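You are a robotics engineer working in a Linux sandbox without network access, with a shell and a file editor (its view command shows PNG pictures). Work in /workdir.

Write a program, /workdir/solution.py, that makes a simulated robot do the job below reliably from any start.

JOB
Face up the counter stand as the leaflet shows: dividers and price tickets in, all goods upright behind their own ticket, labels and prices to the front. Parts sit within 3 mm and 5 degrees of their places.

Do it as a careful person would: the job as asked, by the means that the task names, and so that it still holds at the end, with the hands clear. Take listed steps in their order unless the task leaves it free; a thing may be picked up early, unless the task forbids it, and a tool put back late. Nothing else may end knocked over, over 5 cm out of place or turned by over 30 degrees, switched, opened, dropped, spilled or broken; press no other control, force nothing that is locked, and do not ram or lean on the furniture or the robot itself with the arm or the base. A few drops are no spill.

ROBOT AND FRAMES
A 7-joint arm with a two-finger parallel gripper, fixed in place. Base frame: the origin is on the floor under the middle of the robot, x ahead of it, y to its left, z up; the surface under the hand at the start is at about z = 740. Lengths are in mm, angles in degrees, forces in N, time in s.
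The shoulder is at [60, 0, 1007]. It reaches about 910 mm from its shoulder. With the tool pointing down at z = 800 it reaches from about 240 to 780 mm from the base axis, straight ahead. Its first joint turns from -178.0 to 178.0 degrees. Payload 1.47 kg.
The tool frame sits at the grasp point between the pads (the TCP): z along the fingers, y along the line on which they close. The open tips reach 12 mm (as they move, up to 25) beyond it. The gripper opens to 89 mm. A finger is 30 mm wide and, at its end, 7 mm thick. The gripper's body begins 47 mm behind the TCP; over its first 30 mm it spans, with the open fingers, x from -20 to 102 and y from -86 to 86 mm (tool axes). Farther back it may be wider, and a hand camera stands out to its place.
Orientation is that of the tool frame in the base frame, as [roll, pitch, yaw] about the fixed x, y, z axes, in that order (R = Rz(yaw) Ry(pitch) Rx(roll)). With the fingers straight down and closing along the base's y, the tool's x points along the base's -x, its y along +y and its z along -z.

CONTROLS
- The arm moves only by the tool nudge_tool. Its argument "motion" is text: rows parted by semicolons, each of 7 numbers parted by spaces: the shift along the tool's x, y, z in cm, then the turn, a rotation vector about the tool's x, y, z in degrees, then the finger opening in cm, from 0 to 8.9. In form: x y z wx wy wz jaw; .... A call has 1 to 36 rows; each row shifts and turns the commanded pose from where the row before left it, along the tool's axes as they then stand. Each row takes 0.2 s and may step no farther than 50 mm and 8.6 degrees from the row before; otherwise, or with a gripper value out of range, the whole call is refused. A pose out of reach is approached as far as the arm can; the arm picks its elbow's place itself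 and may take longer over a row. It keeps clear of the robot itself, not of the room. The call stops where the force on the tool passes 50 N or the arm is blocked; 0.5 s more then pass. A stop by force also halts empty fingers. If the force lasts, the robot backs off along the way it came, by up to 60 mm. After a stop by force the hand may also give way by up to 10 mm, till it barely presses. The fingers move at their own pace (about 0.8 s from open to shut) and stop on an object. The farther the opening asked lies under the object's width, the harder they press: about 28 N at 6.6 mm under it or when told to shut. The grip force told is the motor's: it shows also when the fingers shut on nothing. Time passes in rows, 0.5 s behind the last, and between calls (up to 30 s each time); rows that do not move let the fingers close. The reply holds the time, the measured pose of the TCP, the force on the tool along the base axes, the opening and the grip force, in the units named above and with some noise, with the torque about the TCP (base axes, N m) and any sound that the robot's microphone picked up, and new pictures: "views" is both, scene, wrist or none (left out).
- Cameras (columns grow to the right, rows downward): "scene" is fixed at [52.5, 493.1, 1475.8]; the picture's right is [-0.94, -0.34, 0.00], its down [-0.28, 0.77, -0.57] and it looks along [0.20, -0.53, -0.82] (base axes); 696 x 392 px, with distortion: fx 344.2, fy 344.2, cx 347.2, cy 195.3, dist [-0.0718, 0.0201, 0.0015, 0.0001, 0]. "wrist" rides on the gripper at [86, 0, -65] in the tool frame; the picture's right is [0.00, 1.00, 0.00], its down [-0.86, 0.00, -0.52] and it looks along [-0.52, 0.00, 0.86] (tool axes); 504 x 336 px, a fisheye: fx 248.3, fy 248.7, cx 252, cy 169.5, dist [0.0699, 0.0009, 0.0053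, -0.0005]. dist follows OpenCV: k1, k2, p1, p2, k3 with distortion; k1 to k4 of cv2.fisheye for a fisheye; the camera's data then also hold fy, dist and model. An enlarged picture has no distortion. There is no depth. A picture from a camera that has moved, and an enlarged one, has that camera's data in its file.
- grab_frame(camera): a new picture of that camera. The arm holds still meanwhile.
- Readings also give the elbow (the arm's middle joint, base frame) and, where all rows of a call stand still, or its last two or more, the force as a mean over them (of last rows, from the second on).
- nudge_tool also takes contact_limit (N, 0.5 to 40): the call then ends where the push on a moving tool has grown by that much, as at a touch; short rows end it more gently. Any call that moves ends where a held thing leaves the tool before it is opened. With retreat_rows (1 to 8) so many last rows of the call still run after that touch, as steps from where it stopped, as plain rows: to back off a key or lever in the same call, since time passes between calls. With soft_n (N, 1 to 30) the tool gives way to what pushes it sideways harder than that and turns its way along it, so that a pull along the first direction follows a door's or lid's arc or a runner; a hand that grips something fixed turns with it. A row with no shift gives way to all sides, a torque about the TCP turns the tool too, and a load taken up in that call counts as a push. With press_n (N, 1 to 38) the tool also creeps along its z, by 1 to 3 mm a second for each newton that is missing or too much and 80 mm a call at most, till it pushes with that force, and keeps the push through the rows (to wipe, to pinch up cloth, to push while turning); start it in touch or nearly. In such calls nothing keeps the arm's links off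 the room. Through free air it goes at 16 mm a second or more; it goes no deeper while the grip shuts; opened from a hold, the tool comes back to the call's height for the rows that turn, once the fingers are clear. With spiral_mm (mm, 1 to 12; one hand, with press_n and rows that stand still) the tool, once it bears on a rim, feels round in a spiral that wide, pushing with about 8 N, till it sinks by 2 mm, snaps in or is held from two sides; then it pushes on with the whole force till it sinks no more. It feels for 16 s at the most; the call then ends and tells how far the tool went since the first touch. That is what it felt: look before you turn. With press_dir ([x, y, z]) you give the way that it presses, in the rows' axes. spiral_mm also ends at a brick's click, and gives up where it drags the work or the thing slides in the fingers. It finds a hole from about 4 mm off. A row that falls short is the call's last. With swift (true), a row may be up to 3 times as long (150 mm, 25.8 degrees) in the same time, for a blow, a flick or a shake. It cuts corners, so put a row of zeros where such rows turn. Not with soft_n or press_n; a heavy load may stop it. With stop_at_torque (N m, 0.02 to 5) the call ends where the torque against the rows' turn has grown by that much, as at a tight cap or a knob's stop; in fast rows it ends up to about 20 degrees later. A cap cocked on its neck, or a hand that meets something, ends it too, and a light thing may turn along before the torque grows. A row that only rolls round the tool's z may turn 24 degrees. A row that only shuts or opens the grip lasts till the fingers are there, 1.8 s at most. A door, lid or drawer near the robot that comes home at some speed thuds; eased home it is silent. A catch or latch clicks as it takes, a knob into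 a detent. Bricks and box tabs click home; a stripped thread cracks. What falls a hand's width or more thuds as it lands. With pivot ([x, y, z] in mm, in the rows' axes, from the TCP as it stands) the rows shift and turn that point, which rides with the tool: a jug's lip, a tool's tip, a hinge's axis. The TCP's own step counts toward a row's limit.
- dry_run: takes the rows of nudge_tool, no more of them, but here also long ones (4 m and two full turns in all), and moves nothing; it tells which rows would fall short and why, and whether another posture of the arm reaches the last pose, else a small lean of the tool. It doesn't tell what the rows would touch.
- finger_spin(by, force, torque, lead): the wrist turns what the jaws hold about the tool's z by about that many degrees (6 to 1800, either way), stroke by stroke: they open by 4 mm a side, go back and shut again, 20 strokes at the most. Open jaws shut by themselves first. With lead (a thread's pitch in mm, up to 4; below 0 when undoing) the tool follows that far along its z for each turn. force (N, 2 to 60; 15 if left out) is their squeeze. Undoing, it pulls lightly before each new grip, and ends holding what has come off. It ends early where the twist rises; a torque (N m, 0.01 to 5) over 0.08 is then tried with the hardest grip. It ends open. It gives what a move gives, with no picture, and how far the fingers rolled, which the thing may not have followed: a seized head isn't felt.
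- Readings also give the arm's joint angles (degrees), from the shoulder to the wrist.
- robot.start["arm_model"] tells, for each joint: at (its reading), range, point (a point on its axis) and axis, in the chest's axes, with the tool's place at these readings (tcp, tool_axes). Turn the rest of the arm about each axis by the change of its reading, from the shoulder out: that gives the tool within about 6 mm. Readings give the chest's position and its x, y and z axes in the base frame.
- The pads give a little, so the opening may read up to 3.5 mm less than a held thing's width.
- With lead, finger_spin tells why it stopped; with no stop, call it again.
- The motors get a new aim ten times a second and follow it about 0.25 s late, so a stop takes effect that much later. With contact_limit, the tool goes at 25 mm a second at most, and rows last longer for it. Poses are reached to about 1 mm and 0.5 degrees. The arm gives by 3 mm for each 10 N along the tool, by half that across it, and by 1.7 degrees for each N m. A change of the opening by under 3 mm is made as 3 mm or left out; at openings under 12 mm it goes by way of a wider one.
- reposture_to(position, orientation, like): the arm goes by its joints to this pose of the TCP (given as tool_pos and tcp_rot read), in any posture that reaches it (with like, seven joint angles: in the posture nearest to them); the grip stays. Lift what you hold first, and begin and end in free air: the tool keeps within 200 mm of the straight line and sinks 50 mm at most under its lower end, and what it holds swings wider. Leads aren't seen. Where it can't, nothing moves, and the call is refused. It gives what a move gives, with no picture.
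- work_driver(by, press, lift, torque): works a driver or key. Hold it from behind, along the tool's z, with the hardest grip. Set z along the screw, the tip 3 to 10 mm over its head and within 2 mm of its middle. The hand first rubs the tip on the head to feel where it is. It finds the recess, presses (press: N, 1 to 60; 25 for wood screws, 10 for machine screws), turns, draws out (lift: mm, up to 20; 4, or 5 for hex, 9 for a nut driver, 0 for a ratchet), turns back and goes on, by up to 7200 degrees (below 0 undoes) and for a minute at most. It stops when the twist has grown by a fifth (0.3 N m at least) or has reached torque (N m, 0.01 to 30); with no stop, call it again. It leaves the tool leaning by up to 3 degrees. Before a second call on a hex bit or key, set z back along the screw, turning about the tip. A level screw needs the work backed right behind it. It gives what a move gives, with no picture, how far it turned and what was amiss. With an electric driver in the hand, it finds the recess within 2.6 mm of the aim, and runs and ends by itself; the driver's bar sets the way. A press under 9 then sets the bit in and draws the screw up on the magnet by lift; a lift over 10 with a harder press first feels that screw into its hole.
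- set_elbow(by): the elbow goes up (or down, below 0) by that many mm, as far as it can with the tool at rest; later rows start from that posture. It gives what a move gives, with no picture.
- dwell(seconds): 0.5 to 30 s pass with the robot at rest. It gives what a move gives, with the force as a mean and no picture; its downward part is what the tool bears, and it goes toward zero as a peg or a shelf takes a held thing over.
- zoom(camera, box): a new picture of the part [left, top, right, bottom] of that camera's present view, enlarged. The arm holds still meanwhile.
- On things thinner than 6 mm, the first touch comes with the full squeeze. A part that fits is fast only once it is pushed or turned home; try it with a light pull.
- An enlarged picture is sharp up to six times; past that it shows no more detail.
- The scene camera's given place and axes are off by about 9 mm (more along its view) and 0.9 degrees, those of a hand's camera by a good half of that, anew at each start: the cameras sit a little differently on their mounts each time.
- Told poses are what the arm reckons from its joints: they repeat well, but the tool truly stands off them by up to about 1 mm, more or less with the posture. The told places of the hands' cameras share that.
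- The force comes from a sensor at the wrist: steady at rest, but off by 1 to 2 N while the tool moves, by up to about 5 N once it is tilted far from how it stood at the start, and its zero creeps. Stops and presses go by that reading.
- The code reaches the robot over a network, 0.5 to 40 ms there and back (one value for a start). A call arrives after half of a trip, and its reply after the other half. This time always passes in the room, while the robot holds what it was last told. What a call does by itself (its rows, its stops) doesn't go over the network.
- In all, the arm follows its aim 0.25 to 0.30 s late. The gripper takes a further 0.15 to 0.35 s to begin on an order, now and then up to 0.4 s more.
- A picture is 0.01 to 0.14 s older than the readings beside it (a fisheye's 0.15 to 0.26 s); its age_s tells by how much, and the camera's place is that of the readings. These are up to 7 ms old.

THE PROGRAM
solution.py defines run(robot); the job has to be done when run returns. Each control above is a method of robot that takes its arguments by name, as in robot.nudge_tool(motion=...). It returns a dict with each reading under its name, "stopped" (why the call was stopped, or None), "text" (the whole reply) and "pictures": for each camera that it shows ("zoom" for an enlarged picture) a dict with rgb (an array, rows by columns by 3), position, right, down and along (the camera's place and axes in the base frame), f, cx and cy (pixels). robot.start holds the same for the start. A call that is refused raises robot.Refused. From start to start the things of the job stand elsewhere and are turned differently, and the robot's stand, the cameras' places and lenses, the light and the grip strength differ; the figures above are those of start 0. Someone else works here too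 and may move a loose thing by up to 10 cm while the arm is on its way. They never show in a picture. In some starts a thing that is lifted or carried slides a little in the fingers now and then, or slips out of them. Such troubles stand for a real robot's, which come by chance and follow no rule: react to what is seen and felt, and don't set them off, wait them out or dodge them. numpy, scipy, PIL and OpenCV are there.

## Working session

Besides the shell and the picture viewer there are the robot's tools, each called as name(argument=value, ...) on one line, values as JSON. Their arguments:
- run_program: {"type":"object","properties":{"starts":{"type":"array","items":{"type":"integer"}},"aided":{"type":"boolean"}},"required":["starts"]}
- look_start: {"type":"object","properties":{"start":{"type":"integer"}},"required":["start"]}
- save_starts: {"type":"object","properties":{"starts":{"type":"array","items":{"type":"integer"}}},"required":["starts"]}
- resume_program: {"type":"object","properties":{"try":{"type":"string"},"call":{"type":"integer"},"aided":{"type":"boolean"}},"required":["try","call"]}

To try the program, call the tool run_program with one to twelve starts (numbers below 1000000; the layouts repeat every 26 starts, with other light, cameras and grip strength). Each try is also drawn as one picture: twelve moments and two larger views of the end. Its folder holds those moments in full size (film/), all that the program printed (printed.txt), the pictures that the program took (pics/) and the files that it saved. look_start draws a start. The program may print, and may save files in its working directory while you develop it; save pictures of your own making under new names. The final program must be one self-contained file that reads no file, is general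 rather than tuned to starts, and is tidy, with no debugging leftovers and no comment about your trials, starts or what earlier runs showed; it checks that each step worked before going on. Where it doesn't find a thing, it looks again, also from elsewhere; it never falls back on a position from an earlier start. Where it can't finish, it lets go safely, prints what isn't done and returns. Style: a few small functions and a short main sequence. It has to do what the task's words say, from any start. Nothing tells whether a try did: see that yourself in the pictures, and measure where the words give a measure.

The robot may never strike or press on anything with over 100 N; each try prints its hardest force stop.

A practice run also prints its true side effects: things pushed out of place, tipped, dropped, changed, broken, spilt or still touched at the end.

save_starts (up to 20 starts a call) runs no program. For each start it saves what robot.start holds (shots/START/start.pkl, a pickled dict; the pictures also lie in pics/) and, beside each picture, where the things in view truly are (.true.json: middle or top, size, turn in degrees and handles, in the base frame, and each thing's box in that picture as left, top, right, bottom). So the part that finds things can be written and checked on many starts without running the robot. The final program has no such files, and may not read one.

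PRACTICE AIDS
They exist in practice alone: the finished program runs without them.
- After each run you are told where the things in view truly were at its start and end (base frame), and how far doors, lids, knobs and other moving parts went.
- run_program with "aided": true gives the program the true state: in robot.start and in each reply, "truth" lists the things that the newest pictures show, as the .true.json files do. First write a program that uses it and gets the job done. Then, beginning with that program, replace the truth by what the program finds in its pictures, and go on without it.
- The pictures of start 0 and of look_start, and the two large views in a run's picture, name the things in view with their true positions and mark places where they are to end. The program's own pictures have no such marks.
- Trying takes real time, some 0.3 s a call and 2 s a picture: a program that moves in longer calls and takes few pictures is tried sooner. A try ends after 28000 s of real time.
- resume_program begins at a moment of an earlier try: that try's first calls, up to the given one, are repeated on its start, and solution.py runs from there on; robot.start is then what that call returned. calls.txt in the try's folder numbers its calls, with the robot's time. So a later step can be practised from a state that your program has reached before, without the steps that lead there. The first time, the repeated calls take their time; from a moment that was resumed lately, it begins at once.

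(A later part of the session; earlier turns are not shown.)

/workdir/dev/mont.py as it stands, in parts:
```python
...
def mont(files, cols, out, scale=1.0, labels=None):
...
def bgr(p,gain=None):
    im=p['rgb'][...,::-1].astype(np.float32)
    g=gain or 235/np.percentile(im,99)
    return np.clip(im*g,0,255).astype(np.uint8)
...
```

```bash
cd /workdir; cat dev/src/d_arm.py; cat dev/rec.py dev/dl.py dev/mont.py dev/x5.py
```

```text
# ---------------------------------------------------------------- the arm

OPEN = 89.0
HAND_BODY = [Solid(np.r_[grid((-22, 22), (-53, 53), [-47]), grid((-36, 36), (-53, 53), (-90, -150))]),
             box((-62, -30), (-25, 25), (-133, -82)),
             lathe([(50, -150), (50, -300)]),
             Solid(np.r_[grid((77, 102), (-15, 15), [-52]), grid((75, 118), (-15, 15), (-75, -110))]),
             box((30, 90), (-6, 6), (-150, -95))]


class Trouble(Exception):
    """A step did not work out; the job goes on from a new look at things."""


def tip_reach(gap):
    """How far the finger tips reach beyond the TCP at this opening."""
    return np.sqrt(55 ** 2 - (gap / 2 - 10) ** 2) - 29.8


@functools.cache
def fingers(gap):
    """The fingers and their links at an opening, in the tool's axes."""
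    pad, tip = gap / 2, tip_reach(gap)
    elbow = (53 + 0.4 * gap, -36 - 0.0042 * gap ** 2)
    outlines = [(15.5, [(pad, tip), (pad + 7, tip), (pad + 7, tip - 40), (pad, tip - 40)]),
                (12, [(pad + 7, tip - 8), (pad + 14, tip - 8), (pad + 17, tip - 55), (pad + 3, tip - 55)]),
                (15, [(pad + 17, tip - 44), elbow, (elbow[0], elbow[1] - 14), (20, -60), (pad + 3, tip - 44)])]
    return [slab((-half, half), [(side * y, z) for y, z in outline]) for half, outline in outlines for side in (1, -1)]


@functools.cache
def hand_points(gap):
    return np.concatenate([s.skin(7) for s in fingers(gap)] + [s.skin(16) for s in HAND_BODY])


def hand_pose(position, camera_side, lean=0.0):
    """The fingers point down, the camera is toward the heading `camera_side`, and the hand leans that way."""
    return flat(*position, camera_side) @ turn(X, 180) @ turn(Y, -lean)


class Kinematics:
    """Forward and inverse kinematics for many postures at once; angles in degrees."""

    def __init__(self, start):
        model, chest = start["arm_model"], np.array(start["chest axes"])
        self.rest, self.limits = np.array(model["at"]), np.array(model["range"])
        self.points = np.array(model["point"]) @ chest + start["chest position"]
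        self.axes = unit(np.array(model["axis"]) @ chest)
        self.tool = measured_pose(start)
        self.shoulder = self.points[1]

    def forward(self, joints):
        """The tool's poses, and a point on each joint's axis with its direction."""
        pose = np.tile(np.eye(4), (len(joints), 1, 1))
        points, axes = [], []
        for point, axis, angle in zip(self.points, self.axes, np.radians(joints - self.rest).T):
            points.append(pose[:, :3, :3] @ point + pose[:, :3, 3])
            axes.append(pose[:, :3, :3] @ axis)
            link = np.tile(np.eye(4), (len(joints), 1, 1))
            link[:, :3, :3] = Rotation.from_rotvec(np.outer(angle, axis)).as_matrix()
            link[:, :3, 3] = point - link[:, :3, :3] @ point
            pose = pose @ link
        return pose @ self.tool, np.stack(points, 1), np.stack(axes, 1)

    def solve(self, goals, near=None):
        """Elbow-up postures for the goals (reached from `near`, if given), and which of them are usable."""
        goals = np.asarray(goals).reshape(-1, 4, 4)
        joints = np.tile([0.0, 10, 0, 100, 0, 70, 0], (len(goals), 1))
        joints[:, 0] = heading((goals[:, :3, 3] - self.shoulder).T)
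        joints[:, 6] = wrap(joints[:, 0] - heading(goals[:, :3, 1].T) - 90)
        if near is not None:
            joints[:] = near
        for count in range(36):
            poses, points, axes = self.forward(joints)
            twist = Rotation.from_matrix(goals[:, :3, :3] @ poses[:, :3, :3].transpose(0, 2, 1)).as_rotvec()
            miss = np.c_[(goals[:, :3, 3] - poses[:, :3, 3]) / 300, twist]
            slopes = np.concatenate([np.cross(axes, poses[:, None, :3, 3] - points) / 300, axes], 2)
            liking = np.zeros_like(joints)
            if near is None and count < 30:
                liking[:, 2] = -0.25 * joints[:, 2]
                liking[:, 6] = -2.0 * (count > 8) * (joints[:, 6] - np.clip(joints[:, 6], -150, 150))
            wanted = miss - np.einsum("nji,nj->ni", slopes, np.radians(liking))
            gain = np.linalg.solve(slopes.transpose(0, 2, 1) @ slopes + 1e-3 * np.eye(6), wanted[..., None])
            step = liking + np.degrees(slopes @ gain)[..., 0]
            joints += step * np.minimum(1, 25 / (np.abs(step).max(1, keepdims=True) + 1e-9))
            joints[:, 3] = np.maximum(joints[:, 3], 30)
            if near is None:
                joints[:, 6] = wrap(joints[:, 6])
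        free = ((joints > self.limits[:, 0] + 3) & (joints < self.limits[:, 1] - 3)).all(1)
        return joints, free & (np.abs(miss).max(1) < 2e-3) & (joints[:, 3] > 36) & (np.abs(joints[:, 5]) > 12)


def strain(joints):
    """How awkward postures are: a swung-out elbow, a stretched arm, or a wrist near its stops."""
    return (np.abs(joints[:, 2]) / 30 + np.maximum(np.abs(joints[:, 6]) - 150, 0) / 15
            + np.maximum(55 - joints[:, 3], 0) / 12 + np.maximum(joints[:, 3] - 155, 0) / 10
            + np.maximum(30 - joints[:, 5], 0) / 10 + np.maximum(np.abs(joints[:, 4]) - 90, 0) / 30)


def measured_pose(reading):
    return frame(reading["tool_pos"], Rotation.from_euler("xyz", reading["tcp_rot"], degrees=True).as_matrix())


class Arm:
    """Moves the tool and takes pictures."""

    def __init__(self, robot):
        self.robot, self.reading = robot, robot.start
        self.kinematics = Kinematics(robot.start)
        self.aim = measured_pose(robot.start)
        self.jaw = OPEN
        self.mount = np.eye(4)
        self.wide = View(robot.start["pictures"]["wrist"], self.mount, self.gap)

    @property
    def pose(self):
        return measured_pose(self.reading)

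    @property
    def gap(self):
        return round(self.reading["finger_gap"])

    @property
    def joints(self):
        return np.array(self.reading["joint angles"])

    @property
    def force(self):
        return np.array(self.reading["wrist_force"])

    def send(self, steps, **options):
        """Run steps (mm and degrees, in the tool's axes), then let the arm come to rest."""
        steps = list(steps) + [np.zeros(6)] * 2
        for first in range(0, len(steps), 36):
            rows = [np.r_[step[:3] / 10, step[3:], self.jaw / 10] for step in steps[first:first + 36]]
            motion = "; ".join(" ".join(f"{value:.4f}" for value in row) for row in rows)
            self.reading = self.robot.nudge_tool(motion=motion, **options)
            if self.reading["stopped"]:
                self.aim = self.pose
                return False
        return True

    def glide(self, goal, stride=25.0, **options):
        """Go straight to a pose, `stride` mm a row. Returns whether nothing stopped the move."""
        distance, angle = apart(self.aim, self.pose)
        start = self.aim if distance < 1.5 and angle < 0.8 else self.pose
        whole = step_between(start, goal)
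        count = int(max(np.linalg.norm(whole[:3]) / stride, np.linalg.norm(whole[3:]) / 6)) + 1
        stations = [small(whole * k / count) for k in range(count + 1)]
        self.aim = goal
        return self.send([step_between(a, b) for a, b in itertools.pairwise(stations)], **options)

    def set_jaw(self, opening):
        self.jaw = float(np.clip(opening, 0, OPEN))
        self.send([np.zeros(6)] * (3 + int(abs(self.jaw - self.gap) / 25)))

    def swing(self, joints):
        """Go by the joints to a posture, in legs short enough to be taken directly."""
        start = self.joints
        legs = int(np.abs(joints - start)[[0, 1, 2, 3, 4, 5]].max() / 50) + 1
        for posture in np.linspace(start, joints, legs + 1)[1:]:
            goal = self.kinematics.forward(posture[None])[0][0]
            try:
                self.reading = self.robot.reposture_to(
                    position=goal[:3, 3].tolist(), like=posture.tolist(),
                    orientation=Rotation.from_matrix(goal[:3, :3]).as_euler("xyz", degrees=True).tolist())
            except self.robot.Refused as refusal:
                raise Trouble(f"the arm refused a move: {refusal}")
            self.aim = self.pose
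            if self.reading["stopped"]:
                raise Trouble(f"a move was stopped: {self.reading['stopped']}")
        self.send([])

    def snap(self, points=None):
        """A picture of the whole view, or an enlarged one of the part that holds these points."""
        if points is None:
            return View(self.robot.grab_frame(camera="wrist")["pictures"]["wrist"], self.mount, self.gap)
        pixels = self.wide.pixels(points, self.pose @ CAMERA @ self.mount)
        size = np.array(self.wide.rgb.shape[1::-1])
        low, high = np.clip(pixels.min(0) - 6, 0, size - 40), np.clip(pixels.max(0) + 6, 40, size)
        corners = np.r_[low, np.maximum(high, low + 40)].astype(int).tolist()
        return View(self.robot.zoom(camera="wrist", box=corners)["pictures"]["zoom"], self.mount, self.gap)
import pickle, time, traceback
class Rec:
    """development wrapper: records pictures and truth"""
    def __init__(s,robot):
        s.r=robot; s.start=robot.start; s.Refused=robot.Refused; s.log=[]; s.last=robot.start; s.tag=''; s.n=0; s.truth={}; s.t0=time.time()
        s.note(robot.start)
    def note(s,r):
        if 'finger_gap' in r: s.last=r
        tr=r.get('truth')
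        if tr is not None: tr=tr['things'] if isinstance(tr,dict) else tr; s.tr=tr
        for k,p in r.get('pictures',{}).items():
            p=dict(p); p.update(tag=s.tag,truth=tr,gap=s.last['finger_gap'],cam=k,call=s.n,clock=s.last['clock']); s.log.append(p)
    def __getattr__(s,name):
        f=getattr(s.r,name)
        def call(**kw):
            r=f(**kw); s.n+=1; s.note(r); return r
        return call
    def save(s):
        import cv2
        for p in s.log:
            if 'rgb' in p: p['jpg']=cv2.imencode('.png',p.pop('rgb'))[1]
        pickle.dump(s.log,open('log.pkl','wb'))
import glob,pickle,sys,os,time,json
for _f in sorted(glob.glob('/workdir/dev/src/*.py')):
    exec(compile(open(_f).read(),_f,'exec'))
from mont import mont,load,bgr
np.set_printoptions(precision=2,suppress=True,linewidth=170)
def draw(v,P,col=(0,0,255),im=None,k=2):
    if im is None:
        im=np.clip(v.rgb[...,::-1]*235/np.percentile(v.rgb,99),0,255).astype(np.uint8)
        im=cv2.resize(im,None,fx=k,fy=k,interpolation=cv2.INTER_CUBIC)
    if len(P):
        uv=v.pixels(P) if P.shape[1]==3 else P
        for u in uv:
            if np.abs(u).max()<5000: cv2.circle(im,tuple(int(round(((c+.5)*k-.5)*16)) for c in u),18,col,-1,cv2.LINE_AA,4)
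    return im
import cv2, numpy as np, sys
def mont(files, cols, out, scale=1.0, labels=None):
    ims=[cv2.imread(f) if isinstance(f,str) else f for f in files]
    h=max(i.shape[0] for i in ims); w=max(i.shape[1] for i in ims)
    rows=(len(ims)+cols-1)//cols
    M=np.zeros((rows*h,cols*w,3),np.uint8)
    for k,i in enumerate(ims):
        i=i.copy()
        if labels: cv2.putText(i,str(labels[k]),(5,20),0,0.7,(0,255,255),2)
        M[k//cols*h:k//cols*h+i.shape[0],k%cols*w:k%cols*w+i.shape[1]]=i
    if scale!=1: M=cv2.resize(M,None,fx=scale,fy=scale,interpolation=cv2.INTER_AREA if scale<1 else cv2.INTER_CUBIC)
    cv2.imwrite(out,M)
import pickle
def load(run): 
    import glob
    return pickle.load(open(glob.glob(f'/workdir/runs/{run:03d}_*/log.pkl')[0],'rb'))
def bgr(p,gain=None):
    im=p['rgb'][...,::-1].astype(np.float32)
    g=gain or 235/np.percentile(im,99)
    return np.clip(im*g,0,255).astype(np.uint8)
def load(run):
    import glob
    L=pickle.load(open(glob.glob(f'/workdir/runs/{run:03d}_*/log.pkl')[0],'rb'))
    for p in L:
        if 'jpg' in p: p['rgb']=cv2.imdecode(p.pop('jpg'),1)
    return L
def run(robot):
    robot=Rec(robot); arm=Arm(robot); k=arm.kinematics
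    side=-1 if arm.joints[6]>0 else 1
    for az in (75,40,5,-30):
        G=hand_pose(k.shoulder*[1,1,0]+toward(az)*370+Z*1110,az+180-side*30,-8)
        q,ok=k.solve(G)
        arm.swing(q[0]); robot.tag='survey'; arm.snap()
        if az==40: print(ok,q.round(),arm.joints,arm.reading['clock'])
    robot.save()
```

```bash
cd /workdir; cat dev/m2.py; cat dev/m3.py; cat dev/tab.py
```

```text
from dl import *
L=load(6); ids=[6,7,8,9,11,12,14,15,17,18,20,21,23,24]
V=[View(L[i],np.eye(4),89) for i in ids]
D=dict(hx=136.3,h0=92.6,h1=121,hy=75.8,ris=55.4,ry=6,s1=4.3,s0=2.6,sz=53.5,pitch=68,lipz=23.5,lipf=-68,lipb=-64,railz=15,railf=-80,railf2=-77.8,sidez=86.8,sidey=16,side0=30.6,sideo=140,sidei=136,top=125,backf=76,backb=80,
   pb=-71.8,pf=-76.2,pz=13.5,bx=5.5,bz=15,floor=8,railb=-70)
GREEN=np.array([1.,.45,.7])
def edges(d):
    g=type('o',(),d); E={}
    E['h0']=edge((0,g.hy,g.h0),(g.hx-2,g.hy,g.h0),-Z,GREEN); E['h1']=edge((0,g.hy,g.h1),(g.hx-2,g.hy,g.h1),Z,GREEN)
    E['hx']=edge((g.hx,g.hy,95),(g.hx,g.hy,119),X,GREEN,3)
    for n,(a,b) in enumerate([(8,60),(76,132)]): E[f'ris{n}']=edge((a,g.ry,g.ris),(b,g.ry,g.ris),Y+Z,ANY)
    for n,(c,s) in enumerate([(0,1),(g.pitch,-1),(g.pitch,1)]):
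        E[f's0{n}']=edge((c+s*g.s0,9,g.sz),(c+s*g.s0,72,g.sz),s*X+Z,LIGHTER)
        E[f's1{n}']=edge((c+s*g.s1,9,g.ris),(c+s*g.s1,72,g.ris),s*X,LIGHTER)
        E[f'sv{n}']=edge((c+s*g.s0,g.ry,16),(c+s*g.s0,g.ry,50),s*X,LIGHTER)
    E['lipf']=edge((0,g.lipf,g.lipz),(134,g.lipf,g.lipz),Y+Z,LIGHTER); E['lipb']=edge((0,g.lipb,g.lipz),(134,g.lipb,g.lipz),-Y+Z,LIGHTER)
    E['railf']=edge((0,g.railf,g.railz),(138,g.railf,g.railz),Y+Z,ANY); E['railf2']=edge((0,g.railf2,g.railz),(138,g.railf2,g.railz),-Y,LIGHTER)
    for n,c in enumerate((34,102)):
        E[f'pb{n}']=edge((c-24,g.pb,g.pz),(c+24,g.pb,g.pz),Y+Z,LIGHTER); E[f'pf{n}']=edge((c-24,g.pf,g.pz),(c+24,g.pf,g.pz),-Y+Z,LIGHTER)
    for n,(c,s) in enumerate([(0,1),(g.pitch,-1),(g.pitch,1),(2*g.pitch,-1)]):
        E[f'bx{n}']=edge((c+s*g.bx,-75.5,g.bz),(c+s*g.bx,-72.5,g.bz),-s*X,LIGHTER,1.4)
    for n,(x,s) in enumerate(((g.sideo,-1),(g.sidei,1))):
        E[f'sd{n}']=edge((x,20,g.sidez),(x,72,g.sidez),s*X+Z,LIGHTER,5.1)
        a=np.array([x,-64,g.side0]); b=np.array([x,g.sidey,g.sidez]); E[f'sl{n}']=edge(a+.05*(b-a),b-.05*(b-a),s*X+Z,LIGHTER,5.3)
    E['tf']=edge((0,g.backf,g.top),(138,g.backf,g.top),Y+Z,LIGHTER); E['tb']=edge((0,g.backb,g.top),(138,g.backb,g.top),-Y+Z,LIGHTER)
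    return E
solids=[box((-140,140),(-68,80),(0,6)),box((-140,140),(-80,-68),(0,13)),box((-140,140),(-68,-64),(0,23)),box((-140,140),(76,80),(0,124.5))]
solids+=[slab((s*136.3,s*139.7),[(-64,0),(-64,30),(16,86),(76,86),(76,0)]) for s in(1,-1)]
solids+=[Solid(np.r_[grid((a+2.8,b-2.8),(6.3,76),(0,53)),grid((a+4.6,b-4.6),(6.3,76),(55,))]) for a,b in((-140,-68),(-68,0),(0,68),(68,140))]
free=[k for k in D if k not in('pitch','floor','railb','hy')]
cnt={k:len(v) for k,v in edges(D).items()}
def alledges(d):
    out=[]
    for k,e in edges(d).items():
        if len(e)!=cnt[k]: e=e[np.linspace(0,len(e)-1,cnt[k]).round().astype(int)]
        out.append(e)
    return mirrored(np.concatenate(out))
names=np.tile(np.concatenate([[k]*n for k,n in cnt.items()]),2)
poses=sorted({L[i]['tag'] for i in ids}); pi=[poses.index(L[i]['tag']) for i in ids]
x=np.r_[np.zeros(6),[1.7,-.9,-2,.53,-.55,0],np.zeros(6*len(poses)),np.zeros(len(free))]
sig=np.r_[.2,.2,.02,.002,.002,.2,[2]*3,[.3]*3,np.tile([.1,.1,.1,.02,.02,.02],len(poses)),[.03 if k in('backf','backb','top','ry') else .5 for k in free]]
S0=flat(531,214,740,-91)
def un(x):
    d=dict(D); d.update({k:D[k]+v for k,v in zip(free,x[-len(free):])})
    return S0@small(x[:6]),[v.told@small(x[12+6*j:18+6*j])@small(x[6:12]) for v,j in zip(V,pi)],alledges(d),d
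for reach in (5,3,2,1.5,1.2,1,.8,.7,.6):
    S,C,E,d=un(x); M=[]
    for v,c in zip(V,C):
        v.camera=c; P=put(S,E[:,:3])
        ok=v.inside(v.pixels(P),6)&~hidden(P,v.eye,[(S,solids)],-0.1)
        if reach>2.5: ok&=np.array([n[0]=='h' or n[:2] in('sv','s0','ri') for n in names])
        f,n,w=match_edges(v,S,E,reach); M.append((f,n,w*ok))
    sc=[v.px_per_mm(put(S,E[:,:3])) for v in V]
    def res(x):
        S,C,E,d=un(x); P=put(S,E[:,:3])
        return np.concatenate([(((v.pixels(P,c)-f)*n).sum(1)/k)[w>0] for v,c,(f,n,w),k in zip(V,C,M,sc)])
    W=np.concatenate([w[w>0] for f,n,w in M])
    x=settle(res,W,x,sig*3*(1 if reach<2.5 else np.r_[np.ones(len(x)-len(free)),np.full(len(free),.03)]),.25*reach)
    print(reach,np.median(np.abs(res(x))),x[:12])
r=res(x); nm=np.concatenate([names[w>0] for f,n,w in M])
print({str(k):(int((nm==k).sum()),round(float(np.median(np.abs(r[nm==k]))),2)) for k in np.unique(nm)})
print({k:round(float(v),2) for k,v in d.items()}); print(x[12:12+6*len(poses)].reshape(-1,6))
S,C,E,d=un(x); P=put(S,E[:,:3])
mont([draw(V[i],P[M[i][2]>0],k=2) for i in (0,4,8,9,11,10)],3,'a.png',scale=0.65)
from dl import *
MT=small(np.array([0.54,1.12,2.94,0.64,-0.34,-0.17]))
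L=load(7)
def plane(v,T,xs,ys,k=6):
    g=grid(ys[::-1],xs); P=np.c_[g[:,1],0*g[:,0],g[:,0]]
    im=sample(v.rgb,v.pixels(put(T,P))).reshape(len(ys),len(xs),3)
    return np.clip(im[...,::-1]*235/np.percentile(v.rgb,99),0,255).astype(np.uint8).copy()
def gridl(im,xs,ys,st=10):
    im=im.copy()
    for i,x in enumerate(xs):
        if abs(x/st-round(x/st))<1e-6: im[::4,i]=(0,0,255); cv2.putText(im,'%d'%round(x),(i+2,12),0,.4,(0,0,0),1)
    for i,y in enumerate(ys[::-1]):
        if abs(y/st-round(y/st))<1e-6: im[i,::4]=(0,0,255); cv2.putText(im,'%d'%round(y),(2,i-2),0,.4,(0,0,0),1)
    return im
if __name__=='__main__':
    v=View(L[32],MT,89); xs=np.arange(-80,80,.2); ys=np.arange(0,100,.2)
    a=gridl(plane(v,flat(362,322,745,91),xs,ys),xs,ys)
    v=View(L[30],MT,89); b=gridl(plane(v,flat(358,322,745,91),xs,ys),xs,ys)
    v=View(L[38],MT,89); xs=np.arange(-40,40,.1); ys=np.arange(0,50,.1)
    c=gridl(plane(v,flat(355.5,204,745,-89),xs,ys),xs,ys,5); d=gridl(plane(v,flat(356.5,130,745,-89),xs,ys),xs,ys,5)
    mont([a,b,c,d],2,'a.png')
    L=load(8); out=[]
    T={8:(473,-143,744,68,22),9:(473,-143,744,68,22),11:(470,421,744,-30,24),12:(470,421,744,-30,24),15:(461,-282,740,-147,24),16:(461,-282,740,-147,24)}
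    for i,(x,y,z,yaw,r) in T.items():
        v=View(L[i],np.eye(4),89); back=i in(9,12,16)
        xs=np.arange(-90,90,.4); ys=np.arange(0,110,.25); g=grid(ys[::-1],xs)
        P=toward(g[:,1]-90+180*back)*r+np.outer(g[:,0],Z)
        im=sample(v.rgb,v.pixels(put(flat(x,y,z,yaw),P))).reshape(len(ys),len(xs),3)
        out.append(gridl(np.clip(im[...,::-1]*235/np.percentile(v.rgb,99),0,255).astype(np.uint8),xs,ys))
    mont(out,3,'b.png')
import json,pickle,numpy as np
for i in range(26):
    t=json.load(open(f'/workdir/shots/{i}/pics/000_scene.true.json'))['things']
    lying=[x for x in t if x['tilt']>45]
    soy=[x for x in lying if 'soy' in x['name']][0]
    vin=[x for x in lying if 'vineg' in x['name']][0]
    a=np.array(soy['centre'][:2]); b=np.array(vin['centre'][:2])
    ey=(a-b)/np.linalg.norm(a-b); ex=np.array([ey[1],-ey[0]]); o=(a+b)/2
    ang=np.degrees(np.arctan2(ex[1],ex[0]))
    R=np.array([ex,ey])
    print(f'--- {i} ang {ang:.0f} robot at',np.round(R@(-o)), 'nlying',len(lying))
    s=''
    for x in t:
        p=R@(np.array(x['centre'][:2])-o)
        n=x['name'].replace('small ','').replace(' price ticket','T').replace('lane divider','D').replace(' bottle','').replace(' jar','').replace(' sauce','').replace('counter ','')
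        r=np.hypot(x['centre'][0]-60,x['centre'][1])
        s+=f"{n}({p[0]:.0f},{p[1]:.0f},{(x['yaw']-ang+180)%360-180:.0f}{'L' if x['tilt']>45 else ''} r{r:.0f}) "
    print(s)
```

View /workdir/start0/pics/000_scene.png

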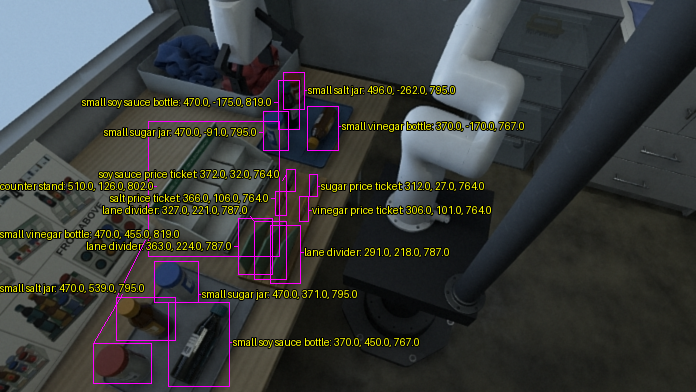

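View /workdir/dev/b.png

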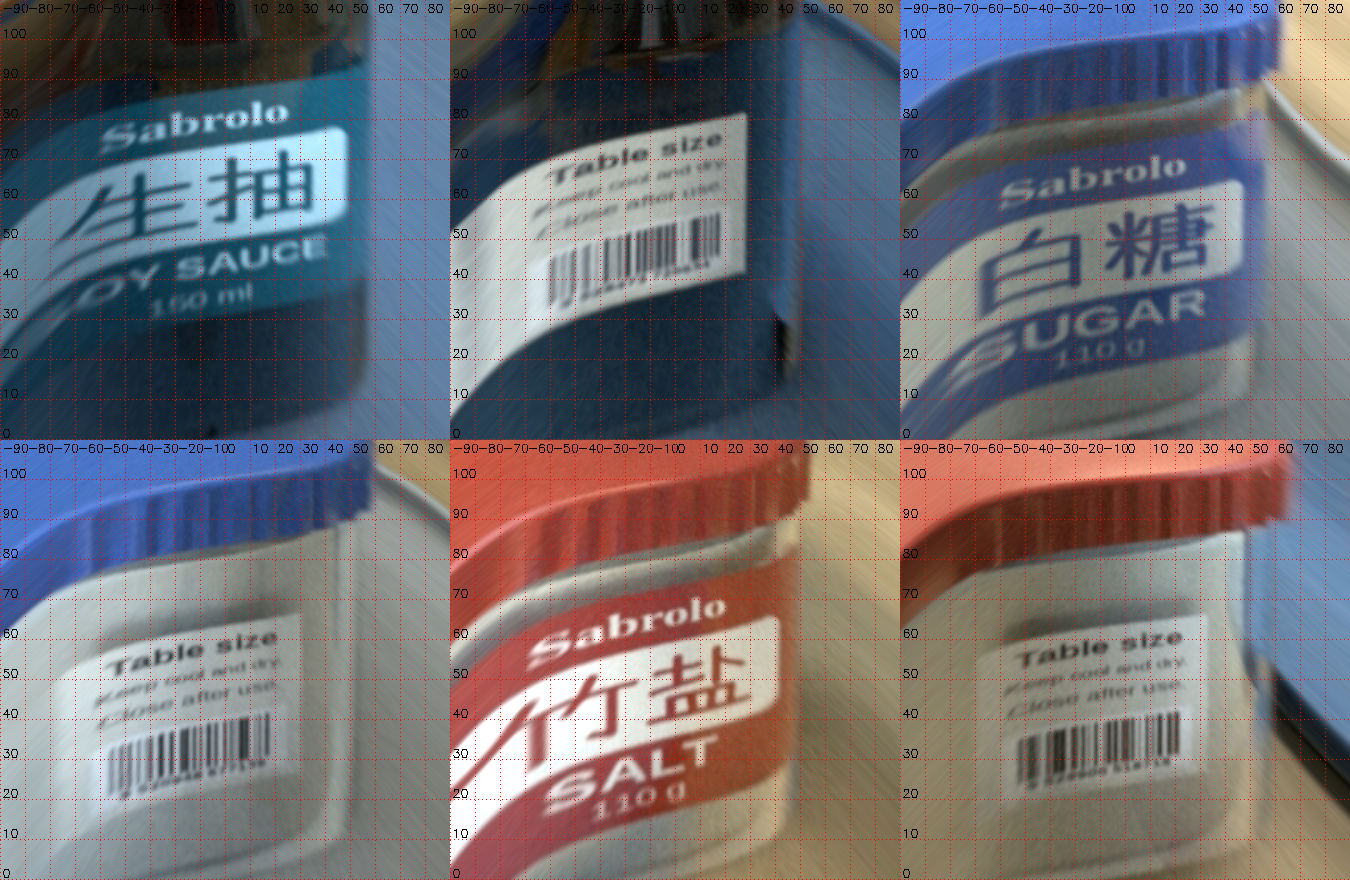

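```bash
cd /workdir/dev; cat >> mont.py <<'EOF'
def load(run,start='*'):
    import glob
    L=pickle.load(open(sorted(glob.glob(f'/workdir/runs/{run:03d}_start{start}/log.pkl'))[0],'rb'))
    for p in L:
        if 'jpg' in p: p['rgb']=cv2.imdecode(p.pop('jpg'),1)
    return L
EOF
python -c "
from dl import *
L=load(11,2)+load(11,3)
L=[p for p in L if p['tag']=='survey']
mont([bgr(p) for p in L],4,'a.png')
"; python tab.py | head -60; cat /workdir/shots/0/pics/000_scene.true.json | head -60
```

```text
--- 0 ang -0 robot at [-370. -140.] nlying 2
stand(140,-14,-88 r467) D(-79,78,4 r318) D(-43,81,4 r347) D(-7,84,4 r377) soyT(2,-108,-86 r314) soy(0,310,0L r546) soy(100,-315,80 r446) vinegarT(-64,-39,-86 r266) vinegar(100,315,-165 r612) vinegar(0,-310,-180L r354) sugarT(-58,-113,-86 r253) sugar(100,231,-30 r553) sugar(100,-231,130 r420) saltT(-4,-34,-86 r324) salt(100,399,40 r677) salt(126,-402,-86 r509) 
--- 1 ang 45 robot at [-420.  -90.] nlying 2
stand(163,12,-98 r559) D(-73,83,2 r373) D(-37,84,2 r404) D(-1,85,2 r435) soyT(-1,-107,-88 r377) soy(-0,310,0L r582) soy(100,-315,80 r512) vinegarT(-64,-35,-88 r329) vinegar(100,315,-165 r654) vinegar(0,-310,-180L r418) sugarT(-62,-109,-88 r317) sugar(86,238,46 r594) sugar(100,-231,130 r487) saltT(-4,-33,-88 r387) salt(100,399,40 r714) salt(100,-399,-145 r547) 
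--- 2 ang 45 robot at [-571.  -38.] nlying 2
stand(183,-8,-14 r715) D(-76,77,0 r479) D(-41,77,0 r512) D(-4,77,0 r547) soyT(-11,-115,-90 r519) soy(-0,312,0L r658) soy(100,-321,78 r672) vinegarT(-71,-42,-90 r459) vinegar(100,317,-165 r743) vinegar(0,-312,178L r577) sugarT(-71,-115,-90 r459) sugar(99,233,-30 r701) sugar(103,-238,128 r650) saltT(-11,-41,-90 r519) salt(99,401,40 r791) salt(96,-405,-147 r704) 
--- 3 ang 45 robot at [-420. -140.] nlying 2
stand(160,-8,-85 r565) D(-62,86,-3 r414) D(-25,83,-3 r441) D(11,81,-3 r469) soyT(-6,-110,-93 r379) soy(-0,310,0L r620) soy(100,-315,80 r495) vinegarT(-62,-33,-93 r350) vinegar(100,315,-165 r689) vinegar(0,-310,-180L r398) sugarT(-66,-107,-93 r321) sugar(100,231,-30 r632) sugar(100,-231,130 r480) saltT(-2,-36,-93 r403) salt(100,399,40 r753) salt(100,-399,-145 r525) 
--- 4 ang -0 robot at [-370. -240.] nlying 2
stand(161,-26,-91 r517) D(-82,80,1 r393) D(-46,81,1 r416) D(-10,82,1 r440) soyT(-12,-110,-89 r325) soy(0,310,0L r631) soy(100,-315,80 r417) vinegarT(-73,-38,-89 r311) vinegar(100,315,-165 r690) vinegar(0,-310,-180L r318) sugarT(-71,-112,-89 r271) sugar(100,231,-30 r624) sugar(100,-231,130 r410) saltT(-13,-36,-89 r360) salt(100,399,40 r759) salt(99,-417,-166 r446) 
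--- 5 ang 45 robot at [-420. -140.] nlying 2
stand(143,-18,-85 r546) D(-66,77,2 r406) D(-29,78,2 r435) D(6,80,2 r465) soyT(8,-112,-88 r393) soy(-0,310,0L r620) soy(100,-315,80 r495) vinegarT(-54,-40,-88 r353) vinegar(100,315,-165 r689) vinegar(0,-310,-180L r398) sugarT(-51,-115,-88 r334) sugar(100,231,-30 r632) sugar(100,-231,130 r480) saltT(6,-38,-88 r409) salt(100,399,40 r753) salt(100,-399,-145 r525) 
--- 6 ang 45 robot at [-520.  -39.] nlying 2
stand(154,9,-71 r638) D(-76,75,-0 r431) D(-40,75,-0 r465) D(-4,75,-0 r499) soyT(-10,-117,-90 r469) soy(0,310,-0L r618) soy(100,-315,80 r623) vinegarT(-70,-43,-90 r409) vinegar(100,315,-165 r701) vinegar(-0,-310,180L r529) sugarT(-70,-117,-90 r409) sugar(100,231,-30 r657) sugar(99,-231,130 r596) saltT(-10,-43,-90 r469) salt(101,399,40 r752) salt(100,-399,-145 r659) 
--- 7 ang 45 robot at [-420.  -40.] nlying 2
stand(154,-8,-77 r537) D(-76,76,0 r341) D(-40,76,0 r372) D(-4,75,0 r405) soyT(-11,-117,-90 r369) soy(-0,310,0L r544) soy(100,-315,80 r531) vinegarT(-70,-43,-90 r310) vinegar(100,315,-165 r622) vinegar(0,-310,-180L r441) sugarT(-70,-117,-90 r310) sugar(100,231,-30 r571) sugar(100,-231,130 r501) saltT(-10,-42,-90 r370) salt(100,400,40 r678) salt(103,-416,-8 r585) 
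--- 8 ang -0 robot at [-370. -190.] nlying 2
stand(146,3,-85 r495) D(-71,77,-2 r358) D(-35,75,-2 r382) D(1,74,-2 r408) soyT(-11,-117,-92 r308) soy(0,310,0L r588) soy(103,-333,68 r437) vinegarT(-69,-42,-92 r283) vinegar(100,315,-165 r650) vinegar(0,-310,-180L r332) sugarT(-71,-116,-92 r250) sugar(100,231,-30 r588) sugar(100,-231,130 r412) saltT(-9,-43,-92 r335) salt(100,399,40 r718) salt(91,-472,-147 r490) 
--- 9 ang 45 robot at [-570.  -41.] nlying 2
stand(145,-9,-82 r677) D(-73,80,3 r484) D(-37,82,3 r518) D(-0,84,3 r553) soyT(3,-109,-87 r532) soy(-0,310,0L r658) soy(100,-315,80 r669) vinegarT(-61,-37,-87 r469) vinegar(100,315,-165 r743) vinegar(0,-310,-180L r575) sugarT(-57,-111,-87 r472) sugar(99,231,-30 r701) sugar(100,-231,130 r645) saltT(-0,-34,-87 r530) salt(99,399,40 r791) salt(101,-399,-145 r703) 
--- 10 ang 45 robot at [-470.  -40.] nlying 2
stand(133,2,-95 r567) D(-76,75,0 r385) D(-40,75,0 r418) D(-4,75,0 r452) soyT(-9,-117,-90 r419) soy(-0,310,0L r581) soy(101,-315,80 r577) vinegarT(-70,-43,-90 r360) vinegar(100,315,-165 r660) vinegar(0,-310,-180L r484) sugarT(-70,-117,-90 r359) sugar(100,232,-30 r614) sugar(100,-231,130 r548) saltT(-10,-43,-90 r419) salt(100,399,40 r714) salt(101,-399,-145 r615) 
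--- 11 ang 45 robot at [-470.  -40.] nlying 2
stand(150,8,-105 r584) D(-76,75,0 r385) D(-40,75,0 r418) D(-4,75,0 r452) soyT(-9,-117,-90 r419) soy(-0,310,0L r581) soy(100,-314,80 r576) vinegarT(-70,-43,-90 r360) vinegar(100,315,-165 r660) vinegar(0,-310,-180L r484) sugarT(-70,-117,-90 r359) sugar(100,232,-30 r614) sugar(100,-231,130 r548) saltT(-10,-43,-90 r419) salt(100,399,40 r714) salt(103,-473,-160 r658) 
--- 12 ang 45 robot at [-470.  -88.] nlying 2
stand(158,-4,-73 r600) D(-76,76,0 r408) D(-40,77,0 r440) D(-4,76,0 r472) soyT(-11,-115,-90 r417) soy(-0,311,0L r615) soy(100,-319,79 r560) vinegarT(-70,-42,-90 r369) vinegar(100,316,-165 r691) vinegar(0,-311,179L r464) sugarT(-70,-115,-90 r358) sugar(100,233,-30 r641) sugar(102,-235,129 r540) saltT(-10,-41,-90 r427) salt(100,401,40 r749) salt(78,-406,-121 r576) 
--- 13 ang 45 robot at [-420.  -90.] nlying 2
stand(155,14,-89 r552) D(-78,80,2 r367) D(-42,82,2 r398) D(-6,83,2 r430) soyT(-6,-110,-88 r373) soy(-0,310,0L r582) soy(100,-315,80 r512) vinegarT(-68,-37,-88 r324) vinegar(100,315,-165 r654) vinegar(0,-310,-180L r418) sugarT(-65,-111,-88 r313) sugar(100,231,-30 r600) sugar(100,-231,130 r487) saltT(-8,-35,-88 r382) salt(100,399,40 r714) salt(112,-416,-126 r566) 
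--- 14 ang 45 robot at [-420.  -90.] nlying 2
stand(143,-13,-85 r534) D(-74,83,-5 r372) D(-37,79,-5 r400) D(-2,76,-5 r430) soyT(-25,-114,-95 r353) soy(-0,310,0L r582) soy(100,-315,80 r512) vinegarT(-78,-35,-95 r314) vinegar(100,315,-165 r654) vinegar(0,-310,-180L r418) sugarT(-86,-109,-95 r293) sugar(100,231,-30 r600) sugar(100,-231,130 r487) saltT(-19,-41,-95 r370) salt(100,399,40 r714) salt(100,-399,-145 r547) 
--- 15 ang 45 robot at [-420. -140.] nlying 2
stand(126,-6,-90 r534) D(-77,80,-4 r399) D(-41,78,-4 r425) D(-5,76,-4 r453) soyT(-24,-116,-94 r360) soy(-0,310,0L r620) soy(100,-315,80 r495) vinegarT(-79,-38,-94 r331) vinegar(100,315,-165 r689) vinegar(0,-310,-180L r398) sugarT(-83,-112,-94 r303) sugar(100,231,-30 r632) sugar(100,-231,130 r480) saltT(-19,-42,-94 r385) salt(100,399,40 r753) salt(81,-417,-146 r515) 
--- 16 ang 45 robot at [-520.  -39.] nlying 2
stand(142,-7,-94 r625) D(-58,90,-2 r453) D(-21,88,-2 r487) D(14,87,-2 r520) soyT(2,-105,-92 r480) soy(0,310,-0L r618) soy(100,-315,80 r623) vinegarT(-56,-29,-92 r425) vinegar(100,315,-165 r701) vinegar(-0,-310,180L r529) sugarT(-58,-103,-92 r420) sugar(100,231,-30 r657) sugar(99,-231,130 r596) saltT(4,-31,-92 r484) salt(101,399,40 r752) salt(100,-399,-145 r659) 
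--- 17 ang 45 robot at [-520.  -91.] nlying 2
stand(126,-21,-86 r613) D(-76,75,0 r452) D(-40,75,0 r484) D(-4,75,0 r517) soyT(-9,-117,-90 r468) soy(-0,310,0L r651) soy(100,-316,80 r606) vinegarT(-70,-44,-90 r417) vinegar(100,315,-165 r731) vinegar(0,-310,-180L r509) sugarT(-70,-117,-90 r408) sugar(86,230,47 r670) sugar(100,-231,130 r586) saltT(-10,-43,-90 r476) salt(100,399,40 r785) salt(127,-401,177 r661) 
--- 18 ang 45 robot at [-420. -140.] nlying 2
stand(153,1,-104 r562) D(-68,82,0 r407) D(-32,83,0 r436) D(4,82,0 r464) soyT(-2,-110,-90 r382) soy(-0,310,0L r620) soy(100,-315,80 r495) vinegarT(-62,-35,-90 r348) vinegar(100,315,-165 r689) vinegar(0,-310,-180L r398) sugarT(-62,-110,-90 r324) sugar(100,231,-30 r632) sugar(100,-231,130 r480) saltT(-2,-36,-90 r403) salt(100,399,40 r753) salt(107,-406,-127 r534) 
--- 19 ang 45 robot at [-470. -140.] nlying 2
stand(140,15,-86 r601) D(-69,83,1 r447) D(-33,83,1 r476) D(3,84,1 r506) soyT(1,-107,-89 r435) soy(-0,310,0L r653) soy(100,-315,80 r544) vinegarT(-61,-35,-89 r396) vinegar(100,315,-165 r725) vinegar(0,-310,-180L r447) sugarT(-59,-108,-89 r376) sugar(100,231,-30 r670) sugar(100,-231,130 r530) saltT(-1,-33,-89 r452) salt(100,399,40 r785) salt(89,-472,23 r592) 
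--- 20 ang -0 robot at [-370.  -40.] nlying 2
stand(153,0,-103 r465) D(-73,89,1 r270) D(-37,89,1 r302) D(-1,90,1 r335) soyT(-5,-102,-89 r311) soy(0,310,0L r468) soy(100,-315,80 r494) vinegarT(-66,-29,-89 r244) vinegar(100,315,-165 r542) vinegar(0,-310,-180L r411) sugarT(-65,-103,-89 r253) sugar(100,231,-30 r491) sugar(100,-231,130 r452) saltT(-6,-28,-89 r304) salt(100,399,40 r601) salt(100,-399,-145 r545) 
--- 21 ang 45 robot at [-570.  -41.] nlying 2
stand(164,-9,-89 r695) D(-71,76,3 r483) D(-36,77,3 r517) D(0,80,3 r552) soyT(4,-112,-87 r533) soy(-0,310,0L r658) soy(100,-315,80 r669) vinegarT(-60,-41,-87 r470) vinegar(100,315,-165 r743) vinegar(0,-310,-180L r575) sugarT(-56,-116,-87 r473) sugar(99,231,-30 r701) sugar(100,-231,130 r645) saltT(0,-38,-87 r530) salt(99,399,40 r791) salt(111,-383,-97 r706) 
--- 22 ang 45 robot at [-470. -140.] nlying 2
stand(144,13,-93 r605) D(-76,75,0 r436) D(-40,75,0 r465) D(-4,76,0 r496) soyT(-10,-117,-90 r423) soy(-0,310,0L r653) soy(100,-315,80 r544) vinegarT(-71,-43,-90 r383) vinegar(100,315,-165 r725) vinegar(0,-310,-180L r447) sugarT(-70,-117,-90 r364) sugar(100,231,-30 r670) sugar(100,-231,130 r530) saltT(-10,-43,-90 r441) salt(100,399,40 r785) salt(100,-399,-145 r570) 
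--- 23 ang -0 robot at [-370. -140.] nlying 2
stand(145,9,-102 r479) D(-70,89,-1 r332) D(-34,88,-1 r358) D(2,88,-1 r386) soyT(-6,-104,-91 r306) soy(0,310,0L r546) soy(100,-315,80 r446) vinegarT(-65,-30,-91 r269) vinegar(100,315,-165 r612) vinegar(0,-310,-180L r354) sugarT(-66,-104,-91 r247) sugar(100,231,-30 r553) sugar(100,-231,130 r420) saltT(-5,-30,-91 r324) salt(100,399,40 r677) salt(79,-401,-172 r468) 
--- 24 ang 45 robot at [-420.  -40.] nlying 2
stand(131,-4,-84 r514) D(-81,74,2 r335) D(-45,75,2 r368) D(-9,77,2 r401) soyT(-6,-115,-88 r373) soy(-0,310,0L r544) soy(100,-315,80 r531) vinegarT(-71,-44,-88 r309) vinegar(100,315,-165 r622) vinegar(0,-310,-180L r441) sugarT(-67,-118,-88 r313) sugar(100,231,-30 r571) sugar(100,-231,130 r501) saltT(-10,-41,-88 r370) salt(100,400,40 r678) salt(127,-395,-113 r594) 
--- 25 ang 45 robot at [-470.  -40.] nlying 2
stand(147,-9,-77 r579) D(-76,75,0 r385) D(-40,75,0 r418) D(-4,75,0 r452) soyT(-9,-117,-90 r419) soy(-0,310,0L r581) soy(101,-315,80 r577) vinegarT(-70,-43,-90 r360) vinegar(100,315,-165 r660) vinegar(0,-310,-180L r484) sugarT(-70,-117,-90 r359) sugar(100,232,-30 r614) sugar(100,-231,130 r548) saltT(-10,-43,-90 r419) salt(100,399,40 r714) salt(101,-399,-145 r615) 
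{"time_s": 0.0, "things": [{"name": "counter stand", "centre": [510.0, 126.0, 802.0], "size": [280.0, 160.0, 125.0], "yaw": -88.0, "tilt": 0, "foot_top_z": [740.0, 865.0], "box": [148, 121, 279, 256]}, {"name": "lane divider", "centre": [291.0, 218.0, 787.0], "size": [4.0, 138.0, 85.0], "yaw": 4.0, "tilt": 0, "foot_top_z": [745.0, 830.0], "box": [270, 225, 300, 283]}, {"name": "lane divider", "centre": [327.0, 221.0, 787.0], "size": [4.0, 138.0, 85.0], "yaw": 4.0, "tilt": 0, "foot_top_z": [745.0, 830.0], "box": [254, 221, 286, 279]}, {"name": "lane divider", "centre": [363.0, 224.0, 787.0], "size": [4.0, 138.0, 85.0], "yaw": 4.0, "tilt": 0, "foot_top_z": [745.0, 830.0], "box": [238, 218, 272, 274]}, {"name": "soy sauce price ticket", "centre": [372.0, 32.0, 764.0], "size": [52.0, 3.0, 38.0], "yaw": -86.0, "tilt": 0, "foot_top_z": [745.0, 783.0], "box": [286, 169, 295, 191]}, {"name": "small soy sauce bottle", "centre": [370.0, 450.0, 767.0], "size": [46.0, 46.0, 150.0], "yaw": 0.0, "tilt": 90, "foot_top_z": [735.0, 798.0], "box": [168, 302, 229, 386]}, {"name": "small soy sauce bottle", "centre": [470.0, -175.0, 819.0], "size": [46.0, 46.0, 150.0], "yaw": 80.0, "tilt": 0, "foot_top_z": [744.0, 894.0], "box": [278, 80, 299, 129]}, {"name": "vinegar price ticket", "centre": [306.0, 101.0, 764.0], "size": [52.0, 3.0, 38.0], "yaw": -86.0, "tilt": 0, "foot_top_z": [745.0, 783.0], "box": [299, 196, 308, 221]}, {"name": "small vinegar bottle", "centre": [470.0, 455.0, 819.0], "size": [46.0, 46.0, 150.0], "yaw": -165.0, "tilt": 0, "foot_top_z": [744.0, 894.0], "box": [116, 297, 175, 340]}, {"name": "small vinegar bottle", "centre": [370.0, -170.0, 767.0], "size": [46.0, 46.0, 150.0], "yaw": -180.0, "tilt": 90, "foot_top_z": [735.0, 798.0], "box": [307, 106, 338, 150]}, {"name":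 "sugar price ticket", "centre": [312.0, 27.0, 764.0], "size": [52.0, 3.0, 38.0], "yaw": -86.0, "tilt": 0, "foot_top_z": [745.0, 783.0], "box": [309, 174, 317, 196]}, {"name": "small sugar jar", "centre": [470.0, 371.0, 795.0], "size": [51.0, 51.0, 102.0], "yaw": -30.0, "tilt": 0, "foot_top_z": [744.0, 846.0], "box": [154, 261, 198, 302]}, {"name": "small sugar jar", "centre": [470.0, -91.0, 795.0], "size": [51.0, 51.0, 102.0], "yaw": 130.0, "tilt": 0, "foot_top_z": [744.0, 846.0], "box": [263, 111, 288, 150]}, {"name": "salt price ticket", "centre": [366.0, 106.0, 764.0], "size": [52.0, 3.0, 38.0], "yaw": -86.0, "tilt": 0, "foot_top_z": [745.0, 783.0], "box": [275, 191, 286, 215]}, {"name": "small salt jar", "centre": [470.0, 539.0, 795.0], "size": [51.0, 51.0, 102.0], "yaw": 40.0, "tilt": 0, "foot_top_z": [744.0, 846.0], "box": [93, 343, 151, 383]}, {"name": "small salt jar", "centre": [496.0, -262.0, 795.0], "size": [51.0, 51.0, 102.0], "yaw": -86.0, "tilt": 0, "foot_top_z": [744.0, 846.0], "box": [283, 72, 304, 109]}]}
```

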